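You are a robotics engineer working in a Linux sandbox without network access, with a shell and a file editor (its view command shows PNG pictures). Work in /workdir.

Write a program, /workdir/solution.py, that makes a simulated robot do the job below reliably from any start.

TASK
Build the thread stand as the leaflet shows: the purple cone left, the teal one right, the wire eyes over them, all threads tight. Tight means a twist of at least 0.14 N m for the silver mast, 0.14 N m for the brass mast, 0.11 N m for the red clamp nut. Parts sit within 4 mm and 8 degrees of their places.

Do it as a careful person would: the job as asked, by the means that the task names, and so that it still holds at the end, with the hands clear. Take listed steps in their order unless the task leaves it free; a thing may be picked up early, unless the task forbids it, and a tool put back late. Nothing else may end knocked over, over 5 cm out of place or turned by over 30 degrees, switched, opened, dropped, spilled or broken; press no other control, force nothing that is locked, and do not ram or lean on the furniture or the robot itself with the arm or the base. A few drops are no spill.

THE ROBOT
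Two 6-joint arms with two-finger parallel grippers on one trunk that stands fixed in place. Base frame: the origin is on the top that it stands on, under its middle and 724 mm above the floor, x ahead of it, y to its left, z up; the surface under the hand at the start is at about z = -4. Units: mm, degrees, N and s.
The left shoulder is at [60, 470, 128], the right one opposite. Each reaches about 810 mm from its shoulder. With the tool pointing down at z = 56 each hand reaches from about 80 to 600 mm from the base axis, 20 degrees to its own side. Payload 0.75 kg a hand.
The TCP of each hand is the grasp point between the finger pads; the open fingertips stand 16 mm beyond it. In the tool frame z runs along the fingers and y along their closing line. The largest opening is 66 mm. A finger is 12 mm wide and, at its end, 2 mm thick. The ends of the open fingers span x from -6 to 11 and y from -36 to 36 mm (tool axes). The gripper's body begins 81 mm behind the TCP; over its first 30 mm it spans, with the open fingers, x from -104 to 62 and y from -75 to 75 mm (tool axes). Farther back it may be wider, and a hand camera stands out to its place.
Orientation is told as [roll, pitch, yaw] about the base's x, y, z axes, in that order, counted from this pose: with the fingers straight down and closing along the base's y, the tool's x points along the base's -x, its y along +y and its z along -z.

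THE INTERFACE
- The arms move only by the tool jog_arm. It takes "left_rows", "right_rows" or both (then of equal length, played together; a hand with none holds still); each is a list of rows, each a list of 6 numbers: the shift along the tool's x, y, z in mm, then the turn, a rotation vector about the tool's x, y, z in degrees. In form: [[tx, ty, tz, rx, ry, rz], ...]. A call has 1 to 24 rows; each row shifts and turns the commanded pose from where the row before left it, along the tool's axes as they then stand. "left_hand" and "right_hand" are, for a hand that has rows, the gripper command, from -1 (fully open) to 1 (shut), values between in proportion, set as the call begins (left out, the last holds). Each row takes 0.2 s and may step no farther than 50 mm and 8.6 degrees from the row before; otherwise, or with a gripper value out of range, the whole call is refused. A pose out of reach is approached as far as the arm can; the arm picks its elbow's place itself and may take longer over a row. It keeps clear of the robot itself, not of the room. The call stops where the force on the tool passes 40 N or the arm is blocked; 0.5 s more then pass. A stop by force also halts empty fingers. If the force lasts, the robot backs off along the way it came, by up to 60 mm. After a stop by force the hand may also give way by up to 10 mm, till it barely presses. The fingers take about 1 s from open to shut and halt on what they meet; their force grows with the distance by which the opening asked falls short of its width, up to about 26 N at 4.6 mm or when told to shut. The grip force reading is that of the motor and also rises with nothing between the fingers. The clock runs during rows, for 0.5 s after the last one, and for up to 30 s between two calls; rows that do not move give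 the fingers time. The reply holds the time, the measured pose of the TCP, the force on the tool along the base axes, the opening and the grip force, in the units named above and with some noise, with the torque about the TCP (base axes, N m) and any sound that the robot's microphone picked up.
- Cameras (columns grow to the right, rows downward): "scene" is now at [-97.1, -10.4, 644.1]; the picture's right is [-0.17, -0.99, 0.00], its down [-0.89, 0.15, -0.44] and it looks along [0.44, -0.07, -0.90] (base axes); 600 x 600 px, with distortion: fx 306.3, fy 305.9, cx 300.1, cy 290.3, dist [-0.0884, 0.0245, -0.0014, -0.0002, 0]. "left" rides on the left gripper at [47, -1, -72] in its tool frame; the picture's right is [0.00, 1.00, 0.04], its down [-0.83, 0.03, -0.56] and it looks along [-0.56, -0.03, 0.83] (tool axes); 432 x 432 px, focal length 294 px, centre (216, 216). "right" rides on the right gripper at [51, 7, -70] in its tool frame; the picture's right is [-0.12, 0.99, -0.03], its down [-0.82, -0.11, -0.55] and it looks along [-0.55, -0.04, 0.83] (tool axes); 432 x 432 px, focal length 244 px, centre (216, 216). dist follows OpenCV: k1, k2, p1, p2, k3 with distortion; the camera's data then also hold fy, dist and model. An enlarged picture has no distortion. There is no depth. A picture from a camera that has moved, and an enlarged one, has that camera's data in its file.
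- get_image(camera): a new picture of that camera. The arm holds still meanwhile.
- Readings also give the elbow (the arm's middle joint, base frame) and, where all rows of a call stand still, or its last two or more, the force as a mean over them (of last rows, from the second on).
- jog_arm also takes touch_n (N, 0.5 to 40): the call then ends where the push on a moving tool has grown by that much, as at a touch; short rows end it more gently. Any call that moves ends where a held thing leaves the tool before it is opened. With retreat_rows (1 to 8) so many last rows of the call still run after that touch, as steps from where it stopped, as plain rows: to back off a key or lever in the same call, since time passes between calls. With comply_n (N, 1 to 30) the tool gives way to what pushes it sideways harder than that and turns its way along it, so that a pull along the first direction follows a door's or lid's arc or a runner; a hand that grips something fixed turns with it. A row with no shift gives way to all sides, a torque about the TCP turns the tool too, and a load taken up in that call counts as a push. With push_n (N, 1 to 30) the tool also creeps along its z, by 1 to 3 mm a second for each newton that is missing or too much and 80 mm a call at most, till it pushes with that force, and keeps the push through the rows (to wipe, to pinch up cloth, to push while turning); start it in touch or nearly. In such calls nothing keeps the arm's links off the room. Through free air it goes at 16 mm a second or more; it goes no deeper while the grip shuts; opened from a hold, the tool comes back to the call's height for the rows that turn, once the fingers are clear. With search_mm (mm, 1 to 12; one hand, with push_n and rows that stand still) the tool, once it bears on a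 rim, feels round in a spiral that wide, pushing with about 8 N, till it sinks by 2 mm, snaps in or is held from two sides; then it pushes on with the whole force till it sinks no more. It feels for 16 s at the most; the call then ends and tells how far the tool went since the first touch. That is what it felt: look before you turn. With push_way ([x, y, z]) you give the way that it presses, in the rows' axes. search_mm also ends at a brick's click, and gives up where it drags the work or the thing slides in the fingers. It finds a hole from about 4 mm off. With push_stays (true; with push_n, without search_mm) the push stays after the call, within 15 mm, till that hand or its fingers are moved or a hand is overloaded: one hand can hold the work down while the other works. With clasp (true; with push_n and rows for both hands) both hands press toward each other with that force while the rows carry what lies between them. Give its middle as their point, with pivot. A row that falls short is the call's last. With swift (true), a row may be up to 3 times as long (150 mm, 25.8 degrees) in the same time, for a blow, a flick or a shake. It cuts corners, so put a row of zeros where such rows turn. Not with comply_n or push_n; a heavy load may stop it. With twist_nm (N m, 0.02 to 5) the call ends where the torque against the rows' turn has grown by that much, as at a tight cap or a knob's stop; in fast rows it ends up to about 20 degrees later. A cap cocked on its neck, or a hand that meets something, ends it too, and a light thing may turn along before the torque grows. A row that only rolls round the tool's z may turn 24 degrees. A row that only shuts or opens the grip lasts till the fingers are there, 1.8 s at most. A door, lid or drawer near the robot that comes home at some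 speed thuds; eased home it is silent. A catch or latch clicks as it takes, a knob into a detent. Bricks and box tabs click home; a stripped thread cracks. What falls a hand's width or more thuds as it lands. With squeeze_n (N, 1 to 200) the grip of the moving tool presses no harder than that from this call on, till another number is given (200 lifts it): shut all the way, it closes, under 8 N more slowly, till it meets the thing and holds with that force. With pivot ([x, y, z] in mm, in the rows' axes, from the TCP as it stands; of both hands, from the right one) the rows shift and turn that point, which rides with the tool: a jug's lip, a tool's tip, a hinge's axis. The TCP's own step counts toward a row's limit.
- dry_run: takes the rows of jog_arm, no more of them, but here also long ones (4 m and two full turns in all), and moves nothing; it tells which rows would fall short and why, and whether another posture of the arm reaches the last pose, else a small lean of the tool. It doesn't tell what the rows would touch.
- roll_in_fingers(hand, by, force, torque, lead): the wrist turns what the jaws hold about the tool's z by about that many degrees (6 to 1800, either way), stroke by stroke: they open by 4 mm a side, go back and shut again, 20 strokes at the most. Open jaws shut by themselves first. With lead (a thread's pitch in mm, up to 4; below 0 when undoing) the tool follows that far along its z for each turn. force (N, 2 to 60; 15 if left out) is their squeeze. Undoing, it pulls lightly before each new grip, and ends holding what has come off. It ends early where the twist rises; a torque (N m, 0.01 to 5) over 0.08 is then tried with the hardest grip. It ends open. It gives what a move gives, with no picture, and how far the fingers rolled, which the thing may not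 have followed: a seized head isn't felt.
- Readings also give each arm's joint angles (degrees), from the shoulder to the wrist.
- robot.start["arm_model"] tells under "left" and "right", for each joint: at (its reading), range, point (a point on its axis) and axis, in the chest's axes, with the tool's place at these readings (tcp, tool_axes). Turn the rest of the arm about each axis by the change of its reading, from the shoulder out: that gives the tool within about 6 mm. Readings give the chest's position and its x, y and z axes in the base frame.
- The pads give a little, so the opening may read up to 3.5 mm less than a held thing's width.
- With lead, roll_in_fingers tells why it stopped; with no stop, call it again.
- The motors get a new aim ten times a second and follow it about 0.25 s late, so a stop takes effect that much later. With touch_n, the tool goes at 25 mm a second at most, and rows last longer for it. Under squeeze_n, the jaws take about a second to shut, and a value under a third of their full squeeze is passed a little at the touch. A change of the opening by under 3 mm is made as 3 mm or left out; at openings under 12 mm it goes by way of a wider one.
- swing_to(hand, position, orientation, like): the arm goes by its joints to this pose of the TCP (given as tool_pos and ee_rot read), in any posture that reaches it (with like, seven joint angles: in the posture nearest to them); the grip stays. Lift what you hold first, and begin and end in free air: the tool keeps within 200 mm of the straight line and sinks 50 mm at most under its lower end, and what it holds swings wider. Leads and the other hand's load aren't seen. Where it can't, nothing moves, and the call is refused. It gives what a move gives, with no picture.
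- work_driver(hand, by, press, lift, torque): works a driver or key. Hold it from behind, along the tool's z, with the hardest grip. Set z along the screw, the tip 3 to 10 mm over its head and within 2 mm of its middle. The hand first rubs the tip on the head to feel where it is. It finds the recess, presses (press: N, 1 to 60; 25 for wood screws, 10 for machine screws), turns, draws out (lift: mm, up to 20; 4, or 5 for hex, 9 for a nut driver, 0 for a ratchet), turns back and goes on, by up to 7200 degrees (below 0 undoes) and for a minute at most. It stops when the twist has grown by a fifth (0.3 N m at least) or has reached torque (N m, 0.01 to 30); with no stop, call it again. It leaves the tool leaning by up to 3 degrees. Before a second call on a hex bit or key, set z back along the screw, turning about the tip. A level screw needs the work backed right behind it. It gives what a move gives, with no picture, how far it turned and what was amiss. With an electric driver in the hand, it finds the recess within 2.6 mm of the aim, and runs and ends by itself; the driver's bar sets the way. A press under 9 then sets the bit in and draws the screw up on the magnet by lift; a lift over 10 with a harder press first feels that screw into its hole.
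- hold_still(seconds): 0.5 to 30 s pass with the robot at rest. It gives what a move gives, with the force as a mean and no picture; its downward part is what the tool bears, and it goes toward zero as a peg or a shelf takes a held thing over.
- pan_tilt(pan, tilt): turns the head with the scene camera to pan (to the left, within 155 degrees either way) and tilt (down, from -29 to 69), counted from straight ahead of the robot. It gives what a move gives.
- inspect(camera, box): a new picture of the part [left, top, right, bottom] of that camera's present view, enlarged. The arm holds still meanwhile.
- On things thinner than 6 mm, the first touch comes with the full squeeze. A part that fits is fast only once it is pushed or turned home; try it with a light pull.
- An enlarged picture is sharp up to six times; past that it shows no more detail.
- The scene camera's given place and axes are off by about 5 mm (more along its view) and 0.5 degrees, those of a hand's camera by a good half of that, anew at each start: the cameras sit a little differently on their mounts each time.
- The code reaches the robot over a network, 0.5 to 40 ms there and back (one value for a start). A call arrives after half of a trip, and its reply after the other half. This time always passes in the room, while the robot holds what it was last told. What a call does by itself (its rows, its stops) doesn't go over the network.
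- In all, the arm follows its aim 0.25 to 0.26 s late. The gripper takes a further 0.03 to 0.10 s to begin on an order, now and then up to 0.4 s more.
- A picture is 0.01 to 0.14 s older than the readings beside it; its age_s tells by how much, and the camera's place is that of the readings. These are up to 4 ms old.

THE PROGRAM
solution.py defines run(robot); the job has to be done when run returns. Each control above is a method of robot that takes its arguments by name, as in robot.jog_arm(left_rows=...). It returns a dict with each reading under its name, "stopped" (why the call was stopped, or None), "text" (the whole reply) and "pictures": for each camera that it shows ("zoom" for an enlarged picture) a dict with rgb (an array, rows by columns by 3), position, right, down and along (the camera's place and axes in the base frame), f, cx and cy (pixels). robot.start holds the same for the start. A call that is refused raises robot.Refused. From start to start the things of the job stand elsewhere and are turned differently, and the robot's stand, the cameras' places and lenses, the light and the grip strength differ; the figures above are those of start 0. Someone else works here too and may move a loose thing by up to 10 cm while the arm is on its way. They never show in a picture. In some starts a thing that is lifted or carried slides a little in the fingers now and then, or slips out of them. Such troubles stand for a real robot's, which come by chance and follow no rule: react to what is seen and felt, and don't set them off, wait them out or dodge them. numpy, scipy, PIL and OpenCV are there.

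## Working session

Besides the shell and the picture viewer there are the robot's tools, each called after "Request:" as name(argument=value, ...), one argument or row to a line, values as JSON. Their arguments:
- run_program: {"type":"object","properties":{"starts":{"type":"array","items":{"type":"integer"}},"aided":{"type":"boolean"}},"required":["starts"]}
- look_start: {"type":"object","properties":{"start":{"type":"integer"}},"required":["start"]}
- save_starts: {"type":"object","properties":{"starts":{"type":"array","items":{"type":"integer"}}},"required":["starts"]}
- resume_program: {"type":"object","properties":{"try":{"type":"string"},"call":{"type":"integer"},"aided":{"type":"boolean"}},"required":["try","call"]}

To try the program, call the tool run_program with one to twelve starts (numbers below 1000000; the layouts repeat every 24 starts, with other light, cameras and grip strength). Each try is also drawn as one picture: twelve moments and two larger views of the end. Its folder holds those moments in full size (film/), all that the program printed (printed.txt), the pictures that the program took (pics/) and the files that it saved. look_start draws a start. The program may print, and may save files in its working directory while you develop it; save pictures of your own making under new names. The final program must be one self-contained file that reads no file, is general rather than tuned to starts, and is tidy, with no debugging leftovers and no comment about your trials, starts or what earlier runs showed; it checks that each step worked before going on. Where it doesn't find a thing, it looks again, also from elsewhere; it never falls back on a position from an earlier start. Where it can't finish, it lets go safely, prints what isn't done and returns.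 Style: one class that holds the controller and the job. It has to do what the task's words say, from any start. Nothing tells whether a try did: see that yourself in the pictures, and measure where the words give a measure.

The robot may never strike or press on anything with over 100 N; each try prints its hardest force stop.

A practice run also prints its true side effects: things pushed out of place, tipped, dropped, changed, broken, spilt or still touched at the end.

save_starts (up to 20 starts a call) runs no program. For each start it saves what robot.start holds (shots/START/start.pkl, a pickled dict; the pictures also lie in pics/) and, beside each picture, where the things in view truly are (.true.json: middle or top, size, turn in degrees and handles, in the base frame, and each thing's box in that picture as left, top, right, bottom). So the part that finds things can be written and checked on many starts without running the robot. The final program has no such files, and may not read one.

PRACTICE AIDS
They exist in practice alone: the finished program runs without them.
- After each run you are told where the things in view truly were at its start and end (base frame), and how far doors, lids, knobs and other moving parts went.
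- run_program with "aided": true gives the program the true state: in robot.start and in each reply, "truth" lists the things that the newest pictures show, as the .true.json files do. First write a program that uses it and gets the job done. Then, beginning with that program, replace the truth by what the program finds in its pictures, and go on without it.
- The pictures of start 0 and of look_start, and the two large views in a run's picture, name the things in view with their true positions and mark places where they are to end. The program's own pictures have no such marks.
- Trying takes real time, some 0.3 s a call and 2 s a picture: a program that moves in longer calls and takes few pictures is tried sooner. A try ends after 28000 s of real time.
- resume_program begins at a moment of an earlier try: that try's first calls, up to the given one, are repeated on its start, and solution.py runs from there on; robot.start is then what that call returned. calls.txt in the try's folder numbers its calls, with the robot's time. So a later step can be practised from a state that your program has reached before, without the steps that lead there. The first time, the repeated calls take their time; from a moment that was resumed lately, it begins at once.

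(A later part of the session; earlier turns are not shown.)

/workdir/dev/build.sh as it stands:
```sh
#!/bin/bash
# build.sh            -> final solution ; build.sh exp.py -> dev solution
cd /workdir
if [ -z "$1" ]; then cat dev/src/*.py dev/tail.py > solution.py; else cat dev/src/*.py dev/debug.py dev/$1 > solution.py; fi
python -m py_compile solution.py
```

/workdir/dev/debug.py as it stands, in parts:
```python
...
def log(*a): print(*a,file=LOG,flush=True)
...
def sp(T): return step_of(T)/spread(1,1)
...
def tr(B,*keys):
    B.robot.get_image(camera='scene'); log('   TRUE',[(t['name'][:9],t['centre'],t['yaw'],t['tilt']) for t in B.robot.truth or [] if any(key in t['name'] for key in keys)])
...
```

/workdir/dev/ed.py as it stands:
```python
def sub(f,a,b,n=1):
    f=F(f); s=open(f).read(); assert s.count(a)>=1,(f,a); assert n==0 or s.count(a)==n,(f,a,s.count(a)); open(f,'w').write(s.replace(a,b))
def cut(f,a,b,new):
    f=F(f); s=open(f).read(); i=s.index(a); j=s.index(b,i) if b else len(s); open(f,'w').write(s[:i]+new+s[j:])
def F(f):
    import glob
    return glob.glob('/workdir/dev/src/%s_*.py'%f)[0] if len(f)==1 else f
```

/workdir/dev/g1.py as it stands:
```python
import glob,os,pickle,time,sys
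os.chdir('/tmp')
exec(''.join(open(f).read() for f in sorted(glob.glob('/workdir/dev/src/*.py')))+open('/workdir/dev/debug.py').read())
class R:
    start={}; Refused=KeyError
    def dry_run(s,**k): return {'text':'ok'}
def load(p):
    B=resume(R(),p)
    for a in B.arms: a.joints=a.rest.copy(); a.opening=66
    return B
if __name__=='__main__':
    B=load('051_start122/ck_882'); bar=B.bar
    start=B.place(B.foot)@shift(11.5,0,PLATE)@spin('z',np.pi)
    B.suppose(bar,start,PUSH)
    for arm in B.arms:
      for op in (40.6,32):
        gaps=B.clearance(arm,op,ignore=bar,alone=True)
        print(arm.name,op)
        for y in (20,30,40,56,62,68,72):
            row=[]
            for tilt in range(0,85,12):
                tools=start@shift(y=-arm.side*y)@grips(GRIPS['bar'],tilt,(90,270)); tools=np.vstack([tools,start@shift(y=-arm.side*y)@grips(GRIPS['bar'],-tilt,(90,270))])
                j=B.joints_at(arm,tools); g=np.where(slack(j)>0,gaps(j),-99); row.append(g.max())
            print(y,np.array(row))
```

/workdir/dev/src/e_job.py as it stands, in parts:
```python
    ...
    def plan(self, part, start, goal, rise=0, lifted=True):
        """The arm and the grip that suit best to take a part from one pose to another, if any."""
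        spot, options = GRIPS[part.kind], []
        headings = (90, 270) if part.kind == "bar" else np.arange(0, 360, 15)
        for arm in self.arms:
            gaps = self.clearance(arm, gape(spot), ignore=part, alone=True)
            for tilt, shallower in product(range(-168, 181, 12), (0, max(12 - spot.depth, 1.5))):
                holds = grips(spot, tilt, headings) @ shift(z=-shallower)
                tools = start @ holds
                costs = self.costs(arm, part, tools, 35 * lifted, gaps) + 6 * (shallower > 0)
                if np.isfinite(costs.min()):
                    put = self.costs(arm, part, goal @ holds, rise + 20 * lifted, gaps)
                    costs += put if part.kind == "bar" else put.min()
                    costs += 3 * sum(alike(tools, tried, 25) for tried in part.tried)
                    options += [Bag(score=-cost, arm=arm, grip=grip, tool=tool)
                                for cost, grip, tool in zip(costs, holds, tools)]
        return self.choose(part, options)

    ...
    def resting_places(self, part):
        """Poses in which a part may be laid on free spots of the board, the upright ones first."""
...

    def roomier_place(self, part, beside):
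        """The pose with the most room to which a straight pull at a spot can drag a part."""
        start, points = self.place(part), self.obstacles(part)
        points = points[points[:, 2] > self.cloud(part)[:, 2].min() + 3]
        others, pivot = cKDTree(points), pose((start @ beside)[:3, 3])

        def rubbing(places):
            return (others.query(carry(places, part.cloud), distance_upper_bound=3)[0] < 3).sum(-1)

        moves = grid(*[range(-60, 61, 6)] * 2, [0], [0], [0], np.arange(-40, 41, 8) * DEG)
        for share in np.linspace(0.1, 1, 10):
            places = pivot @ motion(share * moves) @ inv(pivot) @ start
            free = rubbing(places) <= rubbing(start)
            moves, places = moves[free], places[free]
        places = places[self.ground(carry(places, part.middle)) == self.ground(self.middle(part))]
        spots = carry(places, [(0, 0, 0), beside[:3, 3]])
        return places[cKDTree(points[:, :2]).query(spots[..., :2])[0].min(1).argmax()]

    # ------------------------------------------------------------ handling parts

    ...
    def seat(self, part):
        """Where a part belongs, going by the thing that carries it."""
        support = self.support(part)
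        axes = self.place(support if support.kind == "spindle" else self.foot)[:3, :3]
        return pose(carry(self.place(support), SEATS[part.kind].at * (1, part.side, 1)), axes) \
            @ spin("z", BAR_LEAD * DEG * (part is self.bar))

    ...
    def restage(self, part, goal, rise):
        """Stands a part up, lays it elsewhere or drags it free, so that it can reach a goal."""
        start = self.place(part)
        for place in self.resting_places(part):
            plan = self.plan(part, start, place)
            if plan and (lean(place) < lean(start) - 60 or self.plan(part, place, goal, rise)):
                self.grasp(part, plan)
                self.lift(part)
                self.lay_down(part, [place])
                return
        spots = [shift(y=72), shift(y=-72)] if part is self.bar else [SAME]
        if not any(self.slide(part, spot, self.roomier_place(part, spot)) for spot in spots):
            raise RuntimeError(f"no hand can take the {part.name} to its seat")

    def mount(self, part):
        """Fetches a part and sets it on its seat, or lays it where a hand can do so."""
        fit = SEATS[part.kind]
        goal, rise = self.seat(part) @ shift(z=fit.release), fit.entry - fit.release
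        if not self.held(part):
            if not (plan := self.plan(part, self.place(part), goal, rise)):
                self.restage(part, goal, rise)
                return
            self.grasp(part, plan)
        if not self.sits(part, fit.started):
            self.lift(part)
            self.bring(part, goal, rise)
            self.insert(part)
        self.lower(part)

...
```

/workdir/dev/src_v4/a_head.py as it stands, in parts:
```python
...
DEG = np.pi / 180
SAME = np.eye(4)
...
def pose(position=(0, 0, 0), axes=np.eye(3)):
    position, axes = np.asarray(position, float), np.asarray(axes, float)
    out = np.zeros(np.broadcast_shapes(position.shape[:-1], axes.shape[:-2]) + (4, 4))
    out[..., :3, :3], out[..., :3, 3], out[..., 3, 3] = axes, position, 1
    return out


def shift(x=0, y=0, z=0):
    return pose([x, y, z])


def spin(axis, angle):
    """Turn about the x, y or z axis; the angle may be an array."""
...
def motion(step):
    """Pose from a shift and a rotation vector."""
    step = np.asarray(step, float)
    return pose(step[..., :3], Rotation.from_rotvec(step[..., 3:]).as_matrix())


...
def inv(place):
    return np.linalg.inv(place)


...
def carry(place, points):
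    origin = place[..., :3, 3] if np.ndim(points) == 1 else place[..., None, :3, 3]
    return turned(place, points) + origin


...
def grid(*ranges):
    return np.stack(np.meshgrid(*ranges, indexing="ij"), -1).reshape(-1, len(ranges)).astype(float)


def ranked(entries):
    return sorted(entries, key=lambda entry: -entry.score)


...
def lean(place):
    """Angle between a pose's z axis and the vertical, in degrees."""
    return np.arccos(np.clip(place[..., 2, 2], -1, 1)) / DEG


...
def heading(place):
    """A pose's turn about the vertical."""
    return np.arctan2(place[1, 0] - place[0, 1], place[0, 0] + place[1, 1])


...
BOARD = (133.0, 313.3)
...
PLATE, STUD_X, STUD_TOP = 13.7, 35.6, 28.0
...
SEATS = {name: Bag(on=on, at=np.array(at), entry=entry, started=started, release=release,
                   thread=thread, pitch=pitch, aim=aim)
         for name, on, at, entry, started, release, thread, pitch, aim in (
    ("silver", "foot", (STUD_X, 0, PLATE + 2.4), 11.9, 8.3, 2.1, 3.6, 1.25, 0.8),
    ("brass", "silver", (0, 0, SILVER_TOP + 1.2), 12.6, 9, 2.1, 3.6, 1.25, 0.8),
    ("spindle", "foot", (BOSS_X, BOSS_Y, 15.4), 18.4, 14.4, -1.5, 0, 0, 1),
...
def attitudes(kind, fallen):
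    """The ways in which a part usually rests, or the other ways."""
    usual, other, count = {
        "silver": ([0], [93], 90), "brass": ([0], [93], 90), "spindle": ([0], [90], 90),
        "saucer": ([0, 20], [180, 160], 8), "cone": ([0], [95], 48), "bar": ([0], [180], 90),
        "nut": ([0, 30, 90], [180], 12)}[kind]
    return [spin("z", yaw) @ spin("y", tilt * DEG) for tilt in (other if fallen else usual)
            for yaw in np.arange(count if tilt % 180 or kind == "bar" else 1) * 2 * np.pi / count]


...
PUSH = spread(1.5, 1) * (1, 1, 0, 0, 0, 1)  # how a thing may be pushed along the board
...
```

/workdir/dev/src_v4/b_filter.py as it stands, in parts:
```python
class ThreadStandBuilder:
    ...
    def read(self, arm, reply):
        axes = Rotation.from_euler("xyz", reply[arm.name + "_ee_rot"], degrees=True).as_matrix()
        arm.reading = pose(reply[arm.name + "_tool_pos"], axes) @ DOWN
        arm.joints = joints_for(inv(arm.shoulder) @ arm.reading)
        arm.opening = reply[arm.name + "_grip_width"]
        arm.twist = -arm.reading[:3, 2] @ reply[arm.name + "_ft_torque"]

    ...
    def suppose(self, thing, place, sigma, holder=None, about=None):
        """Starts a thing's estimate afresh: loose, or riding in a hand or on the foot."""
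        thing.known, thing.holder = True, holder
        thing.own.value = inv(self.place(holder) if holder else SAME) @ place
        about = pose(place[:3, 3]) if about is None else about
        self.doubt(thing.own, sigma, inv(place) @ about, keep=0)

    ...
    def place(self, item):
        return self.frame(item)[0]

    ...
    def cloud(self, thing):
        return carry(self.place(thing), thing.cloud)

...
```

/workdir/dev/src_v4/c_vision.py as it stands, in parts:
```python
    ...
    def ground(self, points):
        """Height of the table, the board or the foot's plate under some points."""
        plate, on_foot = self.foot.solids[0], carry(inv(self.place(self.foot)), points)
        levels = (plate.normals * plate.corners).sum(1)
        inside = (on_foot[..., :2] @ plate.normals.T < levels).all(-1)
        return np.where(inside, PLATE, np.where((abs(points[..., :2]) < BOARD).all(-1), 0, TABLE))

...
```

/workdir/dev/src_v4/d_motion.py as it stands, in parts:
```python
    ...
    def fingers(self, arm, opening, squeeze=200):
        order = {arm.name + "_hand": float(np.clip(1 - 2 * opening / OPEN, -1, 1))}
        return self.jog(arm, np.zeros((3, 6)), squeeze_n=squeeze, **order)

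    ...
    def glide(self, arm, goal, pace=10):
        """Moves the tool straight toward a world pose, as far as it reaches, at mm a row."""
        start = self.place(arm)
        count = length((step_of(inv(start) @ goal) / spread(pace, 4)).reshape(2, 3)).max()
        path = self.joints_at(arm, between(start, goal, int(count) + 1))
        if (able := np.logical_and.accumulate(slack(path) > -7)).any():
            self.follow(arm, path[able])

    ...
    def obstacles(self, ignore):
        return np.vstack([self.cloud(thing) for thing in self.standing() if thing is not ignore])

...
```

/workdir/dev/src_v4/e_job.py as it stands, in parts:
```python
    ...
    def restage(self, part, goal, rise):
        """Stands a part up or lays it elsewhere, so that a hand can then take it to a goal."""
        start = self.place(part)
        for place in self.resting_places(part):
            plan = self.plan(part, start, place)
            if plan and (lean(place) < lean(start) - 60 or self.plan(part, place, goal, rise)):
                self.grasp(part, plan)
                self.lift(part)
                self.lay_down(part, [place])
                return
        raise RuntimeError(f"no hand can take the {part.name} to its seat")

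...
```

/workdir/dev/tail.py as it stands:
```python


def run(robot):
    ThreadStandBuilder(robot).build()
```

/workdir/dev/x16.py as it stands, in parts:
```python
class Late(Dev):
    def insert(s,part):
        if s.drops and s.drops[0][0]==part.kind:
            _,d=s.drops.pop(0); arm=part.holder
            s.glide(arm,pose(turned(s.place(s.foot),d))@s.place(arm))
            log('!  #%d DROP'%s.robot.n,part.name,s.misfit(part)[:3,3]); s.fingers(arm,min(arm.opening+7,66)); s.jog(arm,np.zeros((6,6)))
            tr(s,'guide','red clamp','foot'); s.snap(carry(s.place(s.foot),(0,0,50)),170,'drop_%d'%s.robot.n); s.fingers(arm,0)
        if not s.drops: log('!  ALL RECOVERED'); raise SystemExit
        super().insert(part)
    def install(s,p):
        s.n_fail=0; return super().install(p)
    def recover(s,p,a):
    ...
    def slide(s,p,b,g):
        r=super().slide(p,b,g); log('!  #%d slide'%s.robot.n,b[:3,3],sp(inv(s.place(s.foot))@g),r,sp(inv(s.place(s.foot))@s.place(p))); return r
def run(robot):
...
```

Request:
resume_program(
  try="051_start122",
  call=882,
  aided=true,
)

```text
start 122: the program ran to its end; ended at 960 s after 42 calls; force stops 0; side effects: none; picture: runs/054_start122/film.png
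truly, at the start (base frame, mm): thread guide bar middle [141.0, -95.0, 15.0], turned 102.0 degrees; wooden spindle middle [75.0, 82.0, 71.0], turned 73.0 degrees; cone saucer middle [187.0, 259.0, 15.0], turned -147.0 degrees; purple serger cone middle [195.0, 72.0, 62.0], turned 121.0 degrees; wooden spindle middle [185.0, -268.0, 71.0], turned 128.0 degrees; cone saucer middle [202.0, -330.0, 16.0], turned 50.0 degrees; teal serger cone middle [377.0, -313.0, 62.0], turned -160.0 degrees; silver mast middle [294.0, 89.0, 70.0], turned 43.0 degrees; brass mast middle [344.0, -186.0, 71.0], turned 105.0 degrees; red clamp nut middle [313.0, -358.0, 18.0], turned 90.0 degrees; thread stand foot middle [274.0, -61.0, 27.0], turned -76.0 degrees; thread stand parts board middle [228.0, -73.0, 13.0], turned -76.0 degrees; leaflet middle [555.0, -347.0, 130.0], turned -75.0 degrees; iron heat dial middle [712.0, 54.0, 231.0], turned to 0.0 degrees (shut 0.0, open 270.0); iron middle [709.0, 67.0, 228.0], turned -76.0 degrees; orange t-shirt middle [411.0, -714.0, 23.0], its own corners (two of the hem, then the upper outer ends) [[430.0, -717.0, -2.0], [383.0, -669.0, -2.0], [353.0, -639.0, 2.0], [493.0, -768.0, -2.0]], the middle of its top edge [383.0, -603.0, -1.0], 24% lying open
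truly, at the end (base frame, mm): thread guide bar middle [283.0, -63.0, 65.0], turned -76.0 degrees; wooden spindle middle [233.0, -12.0, 87.0], turned 84.0 degrees; cone saucer middle [233.0, -11.0, 52.0], turned 166.0 degrees; purple serger cone middle [232.0, -12.0, 101.0], turned 116.0 degrees; wooden spindle middle [262.0, -126.0, 87.0], turned 163.0 degrees; cone saucer middle [262.0, -126.0, 52.0], turned 49.0 degrees; teal serger cone middle [263.0, -126.0, 101.0], turned -84.0 degrees; silver mast middle [310.0, -54.0, 85.0], turned -54.0 degrees; brass mast middle [310.0, -54.0, 194.0], turned 23.0 degrees; red clamp nut middle [313.0, -357.0, 18.0], turned 90.0 degrees; thread stand foot middle [274.0, -62.0, 27.0], turned -76.0 degrees; thread stand parts board middle [229.0, -73.0, 13.0], turned -76.0 degrees; leaflet middle [555.0, -347.0, 130.0], turned -75.0 degrees
truly, parts that move: iron heat dial turns from 0 (shut) to 270 (open) degrees: 0 at the start, 0 to 0 on the way, 0 at the end
[-36.8   3.2  40.8] -> [ 8.5 -3.1 38. ] 0.0 90
```

```bash
cd /workdir; cat dev/drops.txt
```

```text
[(-14, 3, 0), (-3, 0, 0), (-55, 0, 0), (-26, 2, 0), (6, 0, 0)]
```

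Request:
resume_program(
  try="051_start122",
  call=882,
  aided=true,
)

```text
start 122: the program ran to its end; ended at 950 s after 32 calls; force stops 0; side effects: none; picture: runs/055_start122/film.png
truly, at the start (base frame, mm): thread guide bar middle [141.0, -95.0, 15.0], turned 102.0 degrees; wooden spindle middle [75.0, 82.0, 71.0], turned 73.0 degrees; cone saucer middle [187.0, 259.0, 15.0], turned -147.0 degrees; purple serger cone middle [195.0, 72.0, 62.0], turned 121.0 degrees; wooden spindle middle [185.0, -268.0, 71.0], turned 128.0 degrees; cone saucer middle [202.0, -330.0, 16.0], turned 50.0 degrees; teal serger cone middle [377.0, -313.0, 62.0], turned -160.0 degrees; silver mast middle [294.0, 89.0, 70.0], turned 43.0 degrees; brass mast middle [344.0, -186.0, 71.0], turned 105.0 degrees; red clamp nut middle [313.0, -358.0, 18.0], turned 90.0 degrees; thread stand foot middle [274.0, -61.0, 27.0], turned -76.0 degrees; thread stand parts board middle [228.0, -73.0, 13.0], turned -76.0 degrees; leaflet middle [555.0, -347.0, 130.0], turned -75.0 degrees; iron heat dial middle [712.0, 54.0, 231.0], turned to 0.0 degrees (shut 0.0, open 270.0); iron middle [709.0, 67.0, 228.0], turned -76.0 degrees; orange t-shirt middle [411.0, -714.0, 23.0], its own corners (two of the hem, then the upper outer ends) [[430.0, -717.0, -2.0], [383.0, -669.0, -2.0], [353.0, -639.0, 2.0], [493.0, -768.0, -2.0]], the middle of its top edge [383.0, -603.0, -1.0], 24% lying open
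truly, at the end (base frame, mm): thread guide bar middle [280.0, -46.0, 65.0], turned -74.0 degrees; wooden spindle middle [232.0, -11.0, 87.0], turned 87.0 degrees; cone saucer middle [233.0, -11.0, 52.0], turned 164.0 degrees; purple serger cone middle [232.0, -10.0, 101.0], turned 117.0 degrees; wooden spindle middle [262.0, -127.0, 87.0], turned 168.0 degrees; cone saucer middle [262.0, -127.0, 52.0], turned 49.0 degrees; teal serger cone middle [261.0, -127.0, 101.0], turned -83.0 degrees; silver mast middle [310.0, -54.0, 85.0], turned -54.0 degrees; brass mast middle [310.0, -54.0, 194.0], turned 23.0 degrees; red clamp nut middle [313.0, -357.0, 18.0], turned 90.0 degrees; thread stand foot middle [274.0, -62.0, 27.0], turned -76.0 degrees; thread stand parts board middle [229.0, -73.0, 13.0], turned -76.0 degrees; iron heat dial middle [712.0, 54.0, 231.0], turned to 0.0 degrees (shut 0.0, open 270.0); leaflet middle [555.0, -347.0, 130.0], turned -75.0 degrees; iron middle [709.0, 67.0, 228.0], turned -76.0 degrees
truly, parts that move: iron heat dial turns from 0 (shut) to 270 (open) degrees: 0 at the start, 0 to 0 on the way, 0 at the end
[-18.    6.8  41.8] -> [ 9.7 14.1 38. ] 2.0 90
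```

Request:
resume_program(
  try="051_start122",
  call=882,
  aided=true,
)

```text
start 122: the program ran to its end; ended at 957 s after 39 calls; force stops 0; side effects: none; picture: runs/056_start122/film.png
truly, at the start (base frame, mm): thread guide bar middle [141.0, -95.0, 15.0], turned 102.0 degrees; wooden spindle middle [75.0, 82.0, 71.0], turned 73.0 degrees; cone saucer middle [187.0, 259.0, 15.0], turned -147.0 degrees; purple serger cone middle [195.0, 72.0, 62.0], turned 121.0 degrees; wooden spindle middle [185.0, -268.0, 71.0], turned 128.0 degrees; cone saucer middle [202.0, -330.0, 16.0], turned 50.0 degrees; teal serger cone middle [377.0, -313.0, 62.0], turned -160.0 degrees; silver mast middle [294.0, 89.0, 70.0], turned 43.0 degrees; brass mast middle [344.0, -186.0, 71.0], turned 105.0 degrees; red clamp nut middle [313.0, -358.0, 18.0], turned 90.0 degrees; thread stand foot middle [274.0, -61.0, 27.0], turned -76.0 degrees; thread stand parts board middle [228.0, -73.0, 13.0], turned -76.0 degrees; leaflet middle [555.0, -347.0, 130.0], turned -75.0 degrees; iron heat dial middle [712.0, 54.0, 231.0], turned to 0.0 degrees (shut 0.0, open 270.0); iron middle [709.0, 67.0, 228.0], turned -76.0 degrees; orange t-shirt middle [411.0, -714.0, 23.0], its own corners (two of the hem, then the upper outer ends) [[430.0, -717.0, -2.0], [383.0, -669.0, -2.0], [353.0, -639.0, 2.0], [493.0, -768.0, -2.0]], the middle of its top edge [383.0, -603.0, -1.0], 24% lying open
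truly, at the end (base frame, mm): thread guide bar middle [260.0, -73.0, 65.0], turned -21.0 degrees; wooden spindle middle [233.0, -10.0, 87.0], turned 86.0 degrees; cone saucer middle [234.0, -10.0, 52.0], turned 167.0 degrees; purple serger cone middle [232.0, -10.0, 101.0], turned 118.0 degrees; cone saucer middle [262.0, -128.0, 52.0], turned 54.0 degrees; teal serger cone middle [262.0, -126.0, 101.0], turned -81.0 degrees; silver mast middle [310.0, -54.0, 85.0], turned -54.0 degrees; brass mast middle [310.0, -54.0, 194.0], turned 23.0 degrees; red clamp nut middle [313.0, -357.0, 18.0], turned 90.0 degrees; thread stand foot middle [274.0, -62.0, 27.0], turned -76.0 degrees; thread stand parts board middle [229.0, -73.0, 13.0], turned -76.0 degrees; iron heat dial middle [712.0, 54.0, 231.0], turned to 0.0 degrees (shut 0.0, open 270.0); leaflet middle [555.0, -347.0, 130.0], turned -75.0 degrees; iron middle [709.0, 67.0, 228.0], turned -76.0 degrees
truly, parts that move: iron heat dial turns from 0 (shut) to 270 (open) degrees: 0 at the start, 0 to 0 on the way, 0 at the end
[-3.3 -1.7 40.9] -> [-16.2  -7.3  38. ] 55.0 90
```

Request:
resume_program(
  try="051_start122",
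  call=882,
  aided=true,
)

```text
start 122: the program ran to its end; ended at 951 s after 34 calls; force stops 0; side effects: none; picture: runs/057_start122/film.png
truly, at the start (base frame, mm): thread guide bar middle [141.0, -95.0, 15.0], turned 102.0 degrees; wooden spindle middle [75.0, 82.0, 71.0], turned 73.0 degrees; cone saucer middle [187.0, 259.0, 15.0], turned -147.0 degrees; purple serger cone middle [195.0, 72.0, 62.0], turned 121.0 degrees; wooden spindle middle [185.0, -268.0, 71.0], turned 128.0 degrees; cone saucer middle [202.0, -330.0, 16.0], turned 50.0 degrees; teal serger cone middle [377.0, -313.0, 62.0], turned -160.0 degrees; silver mast middle [294.0, 89.0, 70.0], turned 43.0 degrees; brass mast middle [344.0, -186.0, 71.0], turned 105.0 degrees; red clamp nut middle [313.0, -358.0, 18.0], turned 90.0 degrees; thread stand foot middle [274.0, -61.0, 27.0], turned -76.0 degrees; thread stand parts board middle [228.0, -73.0, 13.0], turned -76.0 degrees; leaflet middle [555.0, -347.0, 130.0], turned -75.0 degrees; iron heat dial middle [712.0, 54.0, 231.0], turned to 0.0 degrees (shut 0.0, open 270.0); iron middle [709.0, 67.0, 228.0], turned -76.0 degrees; orange t-shirt middle [411.0, -714.0, 23.0], its own corners (two of the hem, then the upper outer ends) [[430.0, -717.0, -2.0], [383.0, -669.0, -2.0], [353.0, -639.0, 2.0], [493.0, -768.0, -2.0]], the middle of its top edge [383.0, -603.0, -1.0], 24% lying open
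truly, at the end (base frame, mm): thread guide bar middle [224.0, -76.0, 160.0], turned -75.0 degrees; cone saucer middle [234.0, -10.0, 52.0], turned 167.0 degrees; purple serger cone middle [232.0, -10.0, 101.0], turned 118.0 degrees; cone saucer middle [262.0, -126.0, 52.0], turned 49.0 degrees; teal serger cone middle [261.0, -126.0, 101.0], turned -83.0 degrees; silver mast middle [310.0, -54.0, 85.0], turned -54.0 degrees; brass mast middle [310.0, -54.0, 194.0], turned 23.0 degrees; red clamp nut middle [313.0, -357.0, 18.0], turned 90.0 degrees; thread stand foot middle [274.0, -62.0, 27.0], turned -76.0 degrees; thread stand parts board middle [229.0, -73.0, 13.0], turned -76.0 degrees
truly, parts that move: iron heat dial turns from 0 (shut) to 270 (open) degrees: 0 at the start, 0 to 0 on the way, 0 at the end
[-58.1   1.   41.5] -> [-51.9  -1.5 133. ] 1.0 0
```

Request:
resume_program(
  try="051_start122",
  call=882,
  aided=true,
)

```text
start 122: the program ran to its end; ended at 951 s after 32 calls; force stops 0; side effects: none; picture: runs/058_start122/film.png
truly, at the start (base frame, mm): thread guide bar middle [141.0, -95.0, 15.0], turned 102.0 degrees; wooden spindle middle [75.0, 82.0, 71.0], turned 73.0 degrees; cone saucer middle [187.0, 259.0, 15.0], turned -147.0 degrees; purple serger cone middle [195.0, 72.0, 62.0], turned 121.0 degrees; wooden spindle middle [185.0, -268.0, 71.0], turned 128.0 degrees; cone saucer middle [202.0, -330.0, 16.0], turned 50.0 degrees; teal serger cone middle [377.0, -313.0, 62.0], turned -160.0 degrees; silver mast middle [294.0, 89.0, 70.0], turned 43.0 degrees; brass mast middle [344.0, -186.0, 71.0], turned 105.0 degrees; red clamp nut middle [313.0, -358.0, 18.0], turned 90.0 degrees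; thread stand foot middle [274.0, -61.0, 27.0], turned -76.0 degrees; thread stand parts board middle [228.0, -73.0, 13.0], turned -76.0 degrees; leaflet middle [555.0, -347.0, 130.0], turned -75.0 degrees; iron heat dial middle [712.0, 54.0, 231.0], turned to 0.0 degrees (shut 0.0, open 270.0); iron middle [709.0, 67.0, 228.0], turned -76.0 degrees; orange t-shirt middle [411.0, -714.0, 23.0], its own corners (two of the hem, then the upper outer ends) [[430.0, -717.0, -2.0], [383.0, -669.0, -2.0], [353.0, -639.0, 2.0], [493.0, -768.0, -2.0]], the middle of its top edge [383.0, -603.0, -1.0], 24% lying open
truly, at the end (base frame, mm): thread guide bar middle [310.0, -50.0, 35.0], turned -77.0 degrees; wooden spindle middle [232.0, -11.0, 87.0], turned 86.0 degrees; cone saucer middle [233.0, -11.0, 52.0], turned 168.0 degrees; purple serger cone middle [232.0, -11.0, 101.0], turned 118.0 degrees; wooden spindle middle [261.0, -127.0, 87.0], turned 168.0 degrees; cone saucer middle [261.0, -127.0, 52.0], turned 51.0 degrees; teal serger cone middle [261.0, -126.0, 101.0], turned -72.0 degrees; silver mast middle [310.0, -54.0, 85.0], turned -54.0 degrees; brass mast middle [310.0, -54.0, 194.0], turned 23.0 degrees; red clamp nut middle [313.0, -357.0, 18.0], turned 90.0 degrees; thread stand foot middle [274.0, -62.0, 27.0], turned -76.0 degrees; thread stand parts board middle [229.0, -73.0, 13.0], turned -76.0 degrees; leaflet middle [555.0, -347.0, 130.0], turned -75.0 degrees
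truly, parts that move: iron heat dial turns from 0 (shut) to 270 (open) degrees: 0 at the start, 0 to 0 on the way, 0 at the end
[-29.2   4.6  38.7] -> [37.8  2.9  8. ] -1.0 147
```

Request:
resume_program(
  try="051_start122",
  call=882,
  aided=true,
)

```text
start 122: the program ran to its end; ended at 955 s after 37 calls; force stops 0; side effects: none; picture: runs/059_start122/film.png
truly, at the start (base frame, mm): thread guide bar middle [141.0, -95.0, 15.0], turned 102.0 degrees; wooden spindle middle [75.0, 82.0, 71.0], turned 73.0 degrees; cone saucer middle [187.0, 259.0, 15.0], turned -147.0 degrees; purple serger cone middle [195.0, 72.0, 62.0], turned 121.0 degrees; wooden spindle middle [185.0, -268.0, 71.0], turned 128.0 degrees; cone saucer middle [202.0, -330.0, 16.0], turned 50.0 degrees; teal serger cone middle [377.0, -313.0, 62.0], turned -160.0 degrees; silver mast middle [294.0, 89.0, 70.0], turned 43.0 degrees; brass mast middle [344.0, -186.0, 71.0], turned 105.0 degrees; red clamp nut middle [313.0, -358.0, 18.0], turned 90.0 degrees; thread stand foot middle [274.0, -61.0, 27.0], turned -76.0 degrees; thread stand parts board middle [228.0, -73.0, 13.0], turned -76.0 degrees; leaflet middle [555.0, -347.0, 130.0], turned -75.0 degrees; iron heat dial middle [712.0, 54.0, 231.0], turned to 0.0 degrees (shut 0.0, open 270.0); iron middle [709.0, 67.0, 228.0], turned -76.0 degrees; orange t-shirt middle [411.0, -714.0, 23.0], its own corners (two of the hem, then the upper outer ends) [[430.0, -717.0, -2.0], [383.0, -669.0, -2.0], [353.0, -639.0, 2.0], [493.0, -768.0, -2.0]], the middle of its top edge [383.0, -603.0, -1.0], 24% lying open
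truly, at the end (base frame, mm): thread guide bar middle [373.0, -16.0, 11.0], turned -58.0 degrees; wooden spindle middle [233.0, -10.0, 87.0], turned 86.0 degrees; cone saucer middle [234.0, -10.0, 52.0], turned 167.0 degrees; purple serger cone middle [232.0, -10.0, 101.0], turned 118.0 degrees; cone saucer middle [262.0, -126.0, 52.0], turned 49.0 degrees; teal serger cone middle [261.0, -126.0, 101.0], turned -83.0 degrees; silver mast middle [310.0, -54.0, 85.0], turned -54.0 degrees; brass mast middle [310.0, -54.0, 194.0], turned 23.0 degrees; red clamp nut middle [313.0, -357.0, 18.0], turned 90.0 degrees; thread stand foot middle [274.0, -62.0, 27.0], turned -76.0 degrees; thread stand parts board middle [229.0, -73.0, 13.0], turned -76.0 degrees; iron heat dial middle [712.0, 54.0, 231.0], turned to 0.0 degrees (shut 0.0, open 270.0); iron middle [709.0, 67.0, 228.0], turned -76.0 degrees; leaflet middle [555.0, -347.0, 130.0], turned -75.0 degrees
truly, parts that move: iron heat dial turns from 0 (shut) to 270 (open) degrees: 0 at the start, 0 to 0 on the way, 0 at the end
[ 3.1  2.1 42.9] -> [107.2  20.7 -16. ] 18.0 12
```

```bash
cd /workdir; python - <<'E'
import glob
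from PIL import Image
import numpy as np
fs=sorted(glob.glob('/workdir/runs/05[4-9]_start122/drop_*.png'))
A=[np.array(Image.open(f).convert('RGB').crop((0,0,864,432)).resize((700,350))) for f in fs]
Image.fromarray(np.vstack([np.hstack(A[i:i+2]) for i in (0,2,4)])).save('/tmp/strip.png')
E
```

```text
(no output)
```

View /tmp/strip.png

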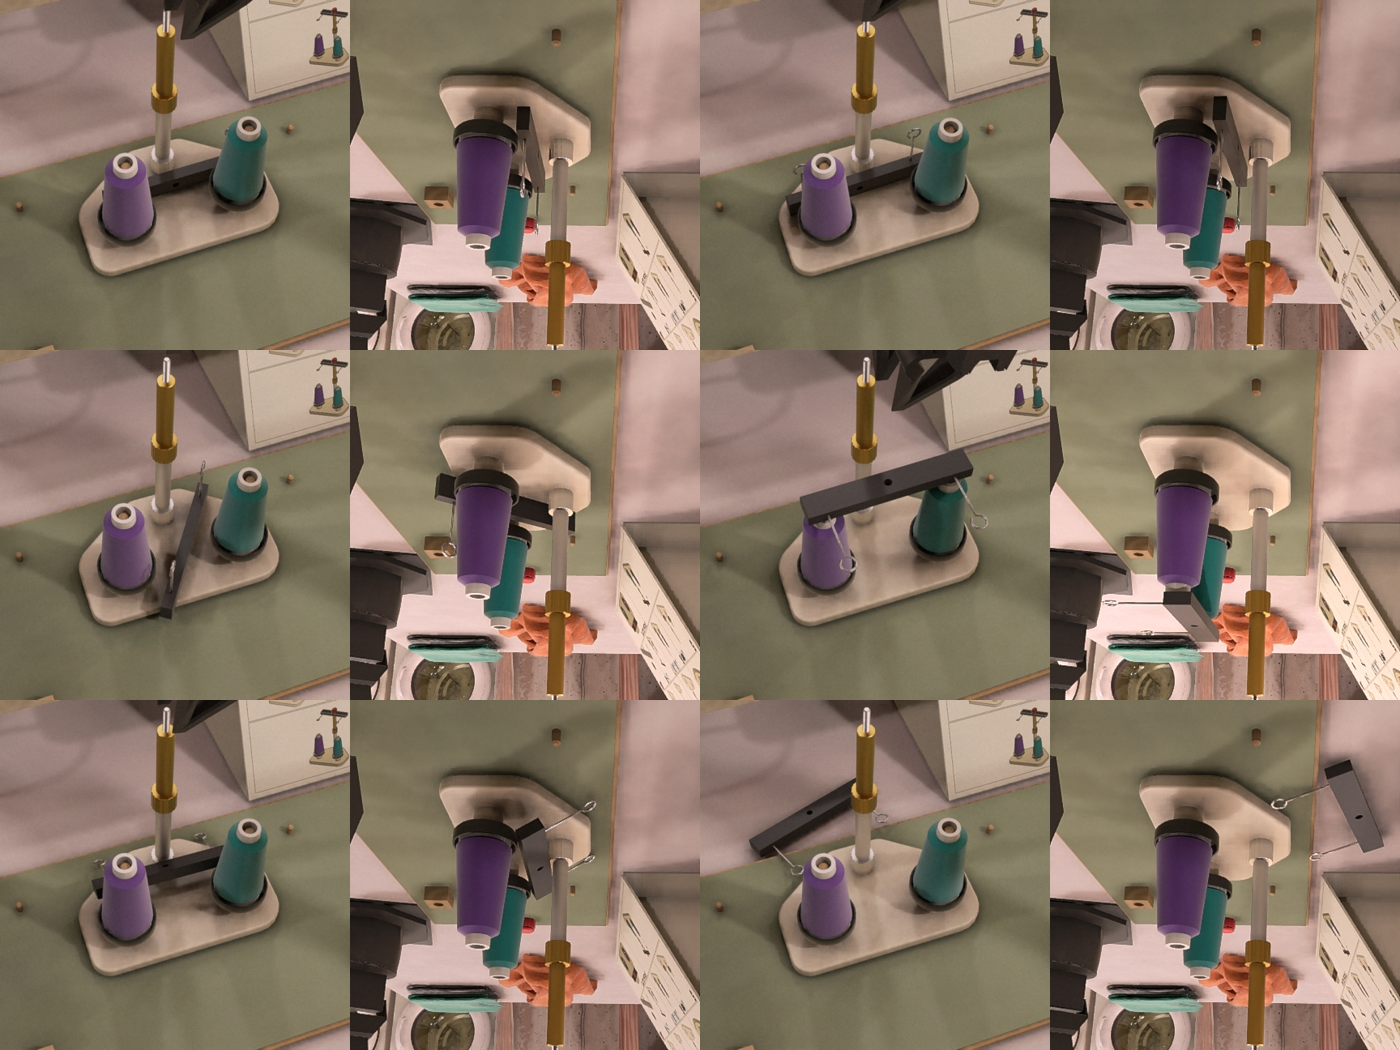

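```bash
cd /workdir; python - <<'E'
import glob,re,numpy as np,collections
n=collections.Counter(); runs=0
for f in sorted(glob.glob('runs/0[2-5]*/log.txt')):
    if '029_' in f or f>'runs/053': continue
    L=open(f).read().split('\n'); seq=[]; k=0
    for l in L:
        if l.startswith('+ plan'): seq=[]
        m=re.match(r'\s+(.*?) at \[.*in hand \[(.*?)\] \[(.*?)\]',l)
        if m:
            seq.append((m[1],np.array(m[2].split(),float),np.array(m[3].split(),float)))
            if len(seq)==2:
                n[m[1]]+=1; k+=1; d=seq[1][1]-seq[0][1]; a=seq[1][2]-seq[0][2]
                if np.linalg.norm(d)>2.2 or abs(a).max()>3: print(f[5:-8],m[1],d.round(1),a.round(1),'tilt',seq[0][2])
    runs+=k>0
print(runs,n)
E
grep -h "track" runs/0[2-5]*/log.txt | cut -c1-110 | head -50
```

```text
021_start26 teal cone [0.7 0.1 4. ] [-0.6  0. ] tilt [-0.2 -0. ]
021_start26 guide bar [-0.8  0.1  5.2] [-1.5 -0.5] tilt [11.8  0.1]
028_start57 teal cone [ 1.8 -1.6  2.5] [-2.2  1.2] tilt [-23.2   0.2]
028_start67 saucer [-1.9  0.   1.7] [-1.4 -0.4] tilt [-23.2   0.3]
028_start67 guide bar [1.5 0.  5.1] [-0.2  0.4] tilt [-12.1  -0.2]
031_start53 teal cone [ 2.3 -0.1  3.9] [0.  0.3] tilt [-33.6  -0.3]
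031_start62 spindle [-8.1 -0.6 -7.2] [11.3  0.9] tilt [-11.1  -1.1]
031_start64 spindle [-5.   0.6  0.6] [11.9 -0.9] tilt [-10.8   0.8]
039_start112 spindle [-7.2  1.4 -4. ] [12.3 -2.4] tilt [-11.4   2.2]
043_start117 saucer [-2.1 -0.1  1.4] [0.  0.6] tilt [-22.9  -0.3]
043_start117 guide bar [-0.1 -0.1  4. ] [-1.  0.] tilt [12.1 -0.2]
043_start120 guide bar [-0.3 -0.1  5.3] [-1.1 -0.1] tilt [11.4 -0.4]
051_start122 spindle [ 1.5  0.1 -5.5] [ 0.1 -0.2] tilt [-0.1  0.4]
051_start134 spindle [ 2.7 -0.1  0.5] [-1.4  0.1] tilt [ 0.9 -0.5]
051_start136 guide bar [-0.6 -0.2  5.8] [-1.7  0.4] tilt [11.9 -0.2]
46 Counter({'spindle': 91, 'saucer': 88, 'brass mast': 46, 'silver mast': 45, 'purple cone': 44, 'teal cone': 44, 'guide bar': 43, 'clamp nut': 43})
!  #191 track foot 8->83% [ 18.6   3.2   0.    0.   -0.  -12.8]
!  #194 track silver mast 46->75% [ 0.1  0.1 -3.2 -0.9 -1.   4.3]
!  #596 track spindle 67->92% [-1.1  4.6 -2.1  1.1  0.3  0.1]
!  #1288 track guide bar 9->84% [  0.3   0.3   3.2   0.8  -0.6 -20.9]
!  #815 track teal cone 17->88% [ -6.5 -15.5 -28.8  -9.6   3.8   1. ]
!  #934 track clamp nut 53->61% [-6.4 -0.  -0.3  1.6 30.9  5.8]
!  #597 track foot 58->68% [-0.2 -0.2 -0.   0.  -0.   1. ]
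!  #518 track spindle 65->86% [-0.1 -0.8 -1.1  0.1 -0.1  4.1]
!  #758 track purple cone 18->88% [  3.8   0.  -25.1   1.3  -1.6   0.3]
!  #86 track silver mast 79->83% [-0.1 -0.1  0.1 -0.2  0.   0.3]
!  #533 track spindle 52->76% [-4.9 11.1 -1.7  8.1  3.8 -0.2]
!  #546 track spindle 10->81% [-18.8  12.1  -0.9   8.   12.5   0. ]
!  #559 track spindle 14->84% [-21.   14.   -7.2   9.   13.1   2.6]
!  #572 track spindle 21->90% [-15.6  13.6  -2.3   8.8   9.5   4.4]
!  #113 track silver mast 20->86% [ -3.1   9.6 -31.7   7.    2.7  -3.5]
!  #722 track saucer 68->72% [-0.  -0.   0.   0.   0.1  1.8]
!  #107 track silver mast 38->76% [  0.7  -0.2 -21.5  -0.3  -0.6  -2.6]
!  #120 track silver mast 20->83% [-4.8 11.1  0.8  7.9  3.7 -5.2]
!  #133 track silver mast 19->81% [-5.5  8.4 -0.1  7.   4.5 -2. ]
!  #146 track silver mast 17->80% [-5.  11.3  1.   8.4  3.5  2.8]
!  #1321 track clamp nut 70->75% [ 0.  -0.1 -0.  -0.3 -0.1 -0.6]
!  #1347 track clamp nut 71->75% [-0.2 -0.   0.1  0.2  0.7  0.9]
!  #588 track saucer 67->78% [-0.  -0.  -0.3 -0.5  1.2 -0.4]
!  #706 track saucer 54->83% [  0.3   0.1  -0.9   4.3 -11.   -2.9]
!  #916 track spindle 50->91% [-0.2  1.3  0.   2.9  0.1  2.3]
!  #571 track spindle 69->74% [ 2.7  6.9 -6.9 10.4 -3.7 -1.4]
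!  #577 track spindle 53->88% [-0.3 -0.7  6.6 -6.   2.7  0.7]
!  #719 track spindle 63->74% [-0.5  4.7  0.2 11.8  0.9 -0.6]
!  #725 track spindle 49->84% [ 0.1 -0.5 -0.2 -9.1 -0.7 -3.8]
!  #781 track teal cone 71->88% [-0.7 -0.3  0.6 -1.8  2.6 -0.4]
!  #295 track brass mast 38->87% [ -0.    0.1 -20.4   0.1   0.    1.2]
!  #912 track clamp nut 25->82% [ 2.6 -3.4 -5.3  0.1 -0.8 -1.5]
!  #890 track purple cone 83->87% [-0.  -0.  -0.  -0.  -0.1  2. ]
!  #536 track foot 8->77% [ 16.6   5.   -0.    0.   -0.  -12.2]
!  #265 track brass mast 42->84% [  0.4   0.  -20.5  -0.   -0.4   0.1]
!  #779 track purple cone 87->92% [-0.   0.  -0.1  0.1  0.2 -0.7]
!  #758 track spindle 63->72% [-1.4  7.3 -4.5 12.7  2.4 -0.8]
!  #764 track spindle 31->79% [  0.1  -0.8   6.2 -10.7  -2.3  -4.7]
!  #857 track saucer 26->83% [ 3.  -6.6 -7.8 -1.5 -0.8  4.5]
!  #1234 track clamp nut 71->76% [-0.1 -0.   0.   0.3  0.2 -1.9]
!  #1271 track clamp nut 71->77% [-0.   0.1  0.   0.1  0.1 -1.9]
!  #268 track brass mast 43->86% [ -0.3  -0.3 -20.9  -0.3   0.3   0.3]
!  #100 track silver mast 70->74% [-0.1  0.   0.1  0.3 -0.1 -3.6]
!  #909 track purple cone 82->87% [ 0.  -0.  -0.  -0.  -0.1 -0.4]
!  #1111 track clamp nut 69->74% [-0.  -0.2  0.  -0.4 -0.3  0.5]
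!  #515 track spindle 69->75% [-0.4 -1.8 -5.5 -0.1  0.3  2.4]
!  #618 track spindle 85->94% [ 0.3 -0.5  0.5 -0.5 -0.3 -0. ]
!  #485 track foot 14->78% [14.1  4.9  0.  -0.   0.  14.4]
!  #808 track teal cone 75->91% [-0.7 -0.2  0.6 -1.2  2.5 -1.9]
!  #815 track spindle 58->92% [ 0.4  1.2 -2.2  2.  -1.3  0.4]
```

```bash
cd /workdir; cat > /tmp/e3.py <<'E'
exec(open('dev/ed.py').read())
sub('a','''"cone": ([0], [95], 48), "bar": ([0], [180], 90),''','''"cone": ([0], [95], 48), "bar": ([0], [32, 90], 90),''')
sub('e','''costs += put if part.kind == "bar" else put.min()''','''costs += put.min() if lifted and part.kind != "bar" else put''')
cut('e','    def roomier_place(self','    # ------------------------------------------------------------ handling parts','''    def drags(self, part, beside):
        """Poses to which a straight pull at a spot can bring a part, scored by the room there."""
        start, points, found = self.place(part), self.obstacles(part), []
        points = points[points[:, 2] > self.cloud(part)[:, 2].min() + 3]
        others, from_above = cKDTree(points), cKDTree(points[:, :2])
        pivot = pose((start @ beside)[:3, 3]) @ spin("z", heading(start @ beside))

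        def rubbing(places):
            return (others.query(carry(places, part.cloud), distance_upper_bound=3)[0] < 3).sum(-1)

        moves = grid(*[range(-140, 141, 14)] * 2, [0], [0], [0], np.arange(-72, 73, 12) * DEG)
        for share in np.linspace(0.05, 1, 20):
            places = pivot @ motion(share * moves) @ inv(pivot) @ start
            free = rubbing(places) <= rubbing(start)
            moves, places = moves[free], places[free]
            spots = np.array([places, places @ beside])[..., :2, 3]
            room = np.minimum(from_above.query(spots)[0].min(0), (BOARD - abs(spots[0])).min(1) + 30)
            found.append(Bag(score=room.max(), beside=beside, goal=places[room.argmax()]))
        return ranked(found)[::6]

''')
cut('e','''        spots = [shift(y=72), shift(y=-72)]''','    def mount(self','''        self.dislodge(part)

    def dislodge(self, part):
        """Drags a part out of a tight spot, the guide bar by an end, or tips that off its edge."""
        start, spots = self.place(part), [SAME]
        if part is self.bar:
            level = shift(z=6) @ spin("y", np.arctan2(start[2, 0], start[2, 2])) @ shift(z=-6)
            spots = [shift(y=y) @ level for y in (72, -72)]
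            tipped = shift(z=10) @ start @ spin("y", -np.copysign(45 * DEG, start[0, 2]))
            if abs(lean(start) - 90) < 30 and self.ground(start[:3, 3]) < PLATE \\
                    and self.slide(part, level, tipped):
                return
        drags = ranked(drag for spot in spots for drag in self.drags(part, spot))
        if not any(self.slide(part, drag.beside, drag.goal) for drag in drags):
            raise RuntimeError(f"no hand can take the {part.name} to its seat")

''')
sub('e','''"""Stands a part up, lays it elsewhere or drags it free, so that it can reach a goal."""''','''"""Stands a part up or lays it elsewhere, so that a hand can then take it to a goal."""''')
E
python /tmp/e3.py; cat > dev/g2.py <<'E'
exec(open('/workdir/dev/g1.py').read().split("if __name__")[0])
B=load(sys.argv[1]); bar=B.bar; F=B.place(B.foot)
fit=SEATS['bar']; goal=B.seat(bar); rise=fit.entry
def show(T): T=inv(F)@T; return T[:3,3].round(),round(np.degrees(np.arctan2(-T[0,1],T[1,1]))),round(lean(T))
def slide(p,b,g):
    P=B.plan(p,B.place(p)@b,g@b,lifted=False)
    if P:
        print('  slide',b[1,3],show(g),P.arm.name,round(180-lean(P.grip)),round(P.score),'%.0fs'%(time.time()-t))
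        if lean(g)<60 or lean(g)>120: g=g@spin('y',np.arctan2(g[2,0],g[2,2]))
        c=carry(g,p.cloud); g=shift(z=float(B.ground(g[:3,3])-c[:,2].min()))@g
        B.suppose(p,g,PUSH)
    return P is not None
B.slide=slide
for x,y,yaw,tilt in [(11.5,0,180,0),(6,-10,176,0),(2,5,180,0),(13,0,179,31),(3,-3,0,90),(4,14,2,90),(-19.5,-12,55,90)]:
    start=F@shift(x,y,0)@spin('z',yaw*DEG)@spin('y',tilt*DEG); start=shift(z=PLATE-carry(start,bar.cloud)[:,2].min())@start; print('--',x,y,yaw,tilt)
    B.suppose(bar,start,PUSH)
    for k in range(5):
        t=time.time(); start=B.place(bar)
        P=B.plan(bar,start,goal,rise)
        if P: print('  direct',P.arm.name,180-lean(P.grip),P.score); break
        Q=next((p for p in B.resting_places(bar) if B.plan(bar,start,p) and B.plan(bar,p,goal,rise)),None)
        if Q is not None: print('  restage',sp(Q)); break
        try: B.dislodge(bar)
        except RuntimeError: print('  STUCK'); break
E
export OPENBLAS_NUM_THREADS=1; python dev/g2.py 051_start122/ck_882 > /tmp/a.txt & python dev/g2.py 051_start134/ck_927 > /tmp/b.txt; wait; cat /tmp/a.txt; echo; cat /tmp/b.txt
```

```text
-- 11.5 0 180 0
  slide -72.0 (array([ 6., 18., 14.]), 169, 0) left 60 -63 6s
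  slide -72.0 (array([34., 48., 14.]), 149, 0) left 24 -9 5s
  restage [ 34.4 244.4   0.    0.    0.   45. ]
-- 6 -10 176 0
  slide 72.0 (array([ 24., -46.,  14.]), -148, 0) right 36 -90 6s
  restage [ -4.4 244.4   0.    0.    0.  135. ]
-- 2 5 180 0
  slide -72.0 (array([25., 49., 14.]), 159, 0) left 60 -49 5s
  restage [ 34.4 244.4   0.    0.    0.   45. ]
-- 13 0 179 31
  slide -72.0 (array([16., 28., 20.]), 170, 31) left 48 -43 5s
  slide -72.0 (array([65., 56., 14.]), 98, 0) left 12 -9 6s
  restage [ 42.4 225.    0.    0.    0.    0. ]
-- 3 -3 0 90
  slide -72.0 (array([  30., -152.,   25.]), 24, 90) right 36 -43 5s
  slide 0.0 (array([  30., -152.,   21.]), 24, 45) right 24 -10 1s
  direct right 11.999999999999972 -8.010143310137664
-- 4 14 2 90
  slide 72.0 (array([ 26., 158.,  25.]), -10, 90) left 36 -23 4s
  slide 0.0 (array([ 26., 158.,  21.]), -10, 45) left 12 -7 1s
  direct right 11.999999999999972 -8.973953954550524
-- -19.5 -12 55 90
  slide 72.0 (array([-123.,    2.,   25.]), 97, 90) right 36 -10 9s
  slide 0.0 (array([-123.,    2.,   21.]), 97, 135) right 12 -19 1s
  direct right 11.999999999999972 -8.826320283039628

-- 11.5 0 180 0
  slide -72.0 (array([ 7., 19., 14.]), 175, 0) left 60 -66 7s
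  slide -72.0 (array([38., 51., 14.]), 139, 0) left 24 -10 6s
  restage [ 42.4 225.    0.    0.    0.    0. ]
-- 6 -10 176 0
  slide 72.0 (array([ 17., -31.,  14.]), -160, 0) right 48 -42 7s
  slide 72.0 (array([ 43., -55.,  14.]), -131, 0) right 0 -10 8s
  restage [-47.6 -75.    0.    0.    0.    0. ]
-- 2 5 180 0
  slide -72.0 (array([24., 48., 14.]), 160, 0) left 36 -55 6s
  restage [ 34.4 244.4   0.    0.    0.   45. ]
-- 13 0 179 31
  slide -72.0 (array([17., 30., 20.]), 168, 31) left 60 -49 6s
  slide -72.0 (array([56., 60., 14.]), 107, 0) left 12 -9 7s
  restage [ 42.4 225.    0.    0.    0.    0. ]
-- 3 -3 0 90
  slide 72.0 (array([ 30., 146.,  25.]), -24, 90) left 60 -48 5s
  slide 0.0 (array([ 30., 146.,  21.]), -24, 45) left 12 -8 1s
  direct left 36.0 -12.44976199981533
-- 4 14 2 90
  slide 72.0 (array([ 26., 158.,  25.]), -10, 90) left 36 -24 4s
  slide 0.0 (array([ 26., 158.,  21.]), -10, 45) left 12 -8 1s
  direct right 11.999999999999972 -10.743133295439495
-- -19.5 -12 55 90
  slide 72.0 (array([-124.,    2.,   25.]), 106, 90) right 36 -10 9s
  slide 0.0 (array([-124.,    2.,   21.]), 106, 135) right 12 -57 1s
  direct right 11.999999999999972 -17.995906776587372
```

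```bash
cd /workdir; python - <<'E'
exec(open('dev/ed.py').read())
sub('e','np.arange(-72, 73, 12) * DEG','np.arange(-40, 41, 10) * DEG')
sub('dev/x16.py',"'drop_%d'%s.robot.n); s.fingers(arm,0)","'drop_%d'%s.robot.n); s.fingers(arm,0); s.glide(arm,shift(z=2)@s.place(arm))")
sub('dev/x16.py',"s.n_fail=0; return super().install(p)","s.n_fail=0; return super().install(p) or super().install(p) or super().install(p)")
sub('dev/x16.py',"r=super().slide(p,b,g); log(","r=super().slide(p,b,g); r and tr(s,'guide','red clamp','foot'); r and log(")
E
echo "[('bar',(-35,0,0)),('bar',(-26,2,0))]" > dev/drops.txt; dev/build.sh x16.py
```

```text
(no output)
```

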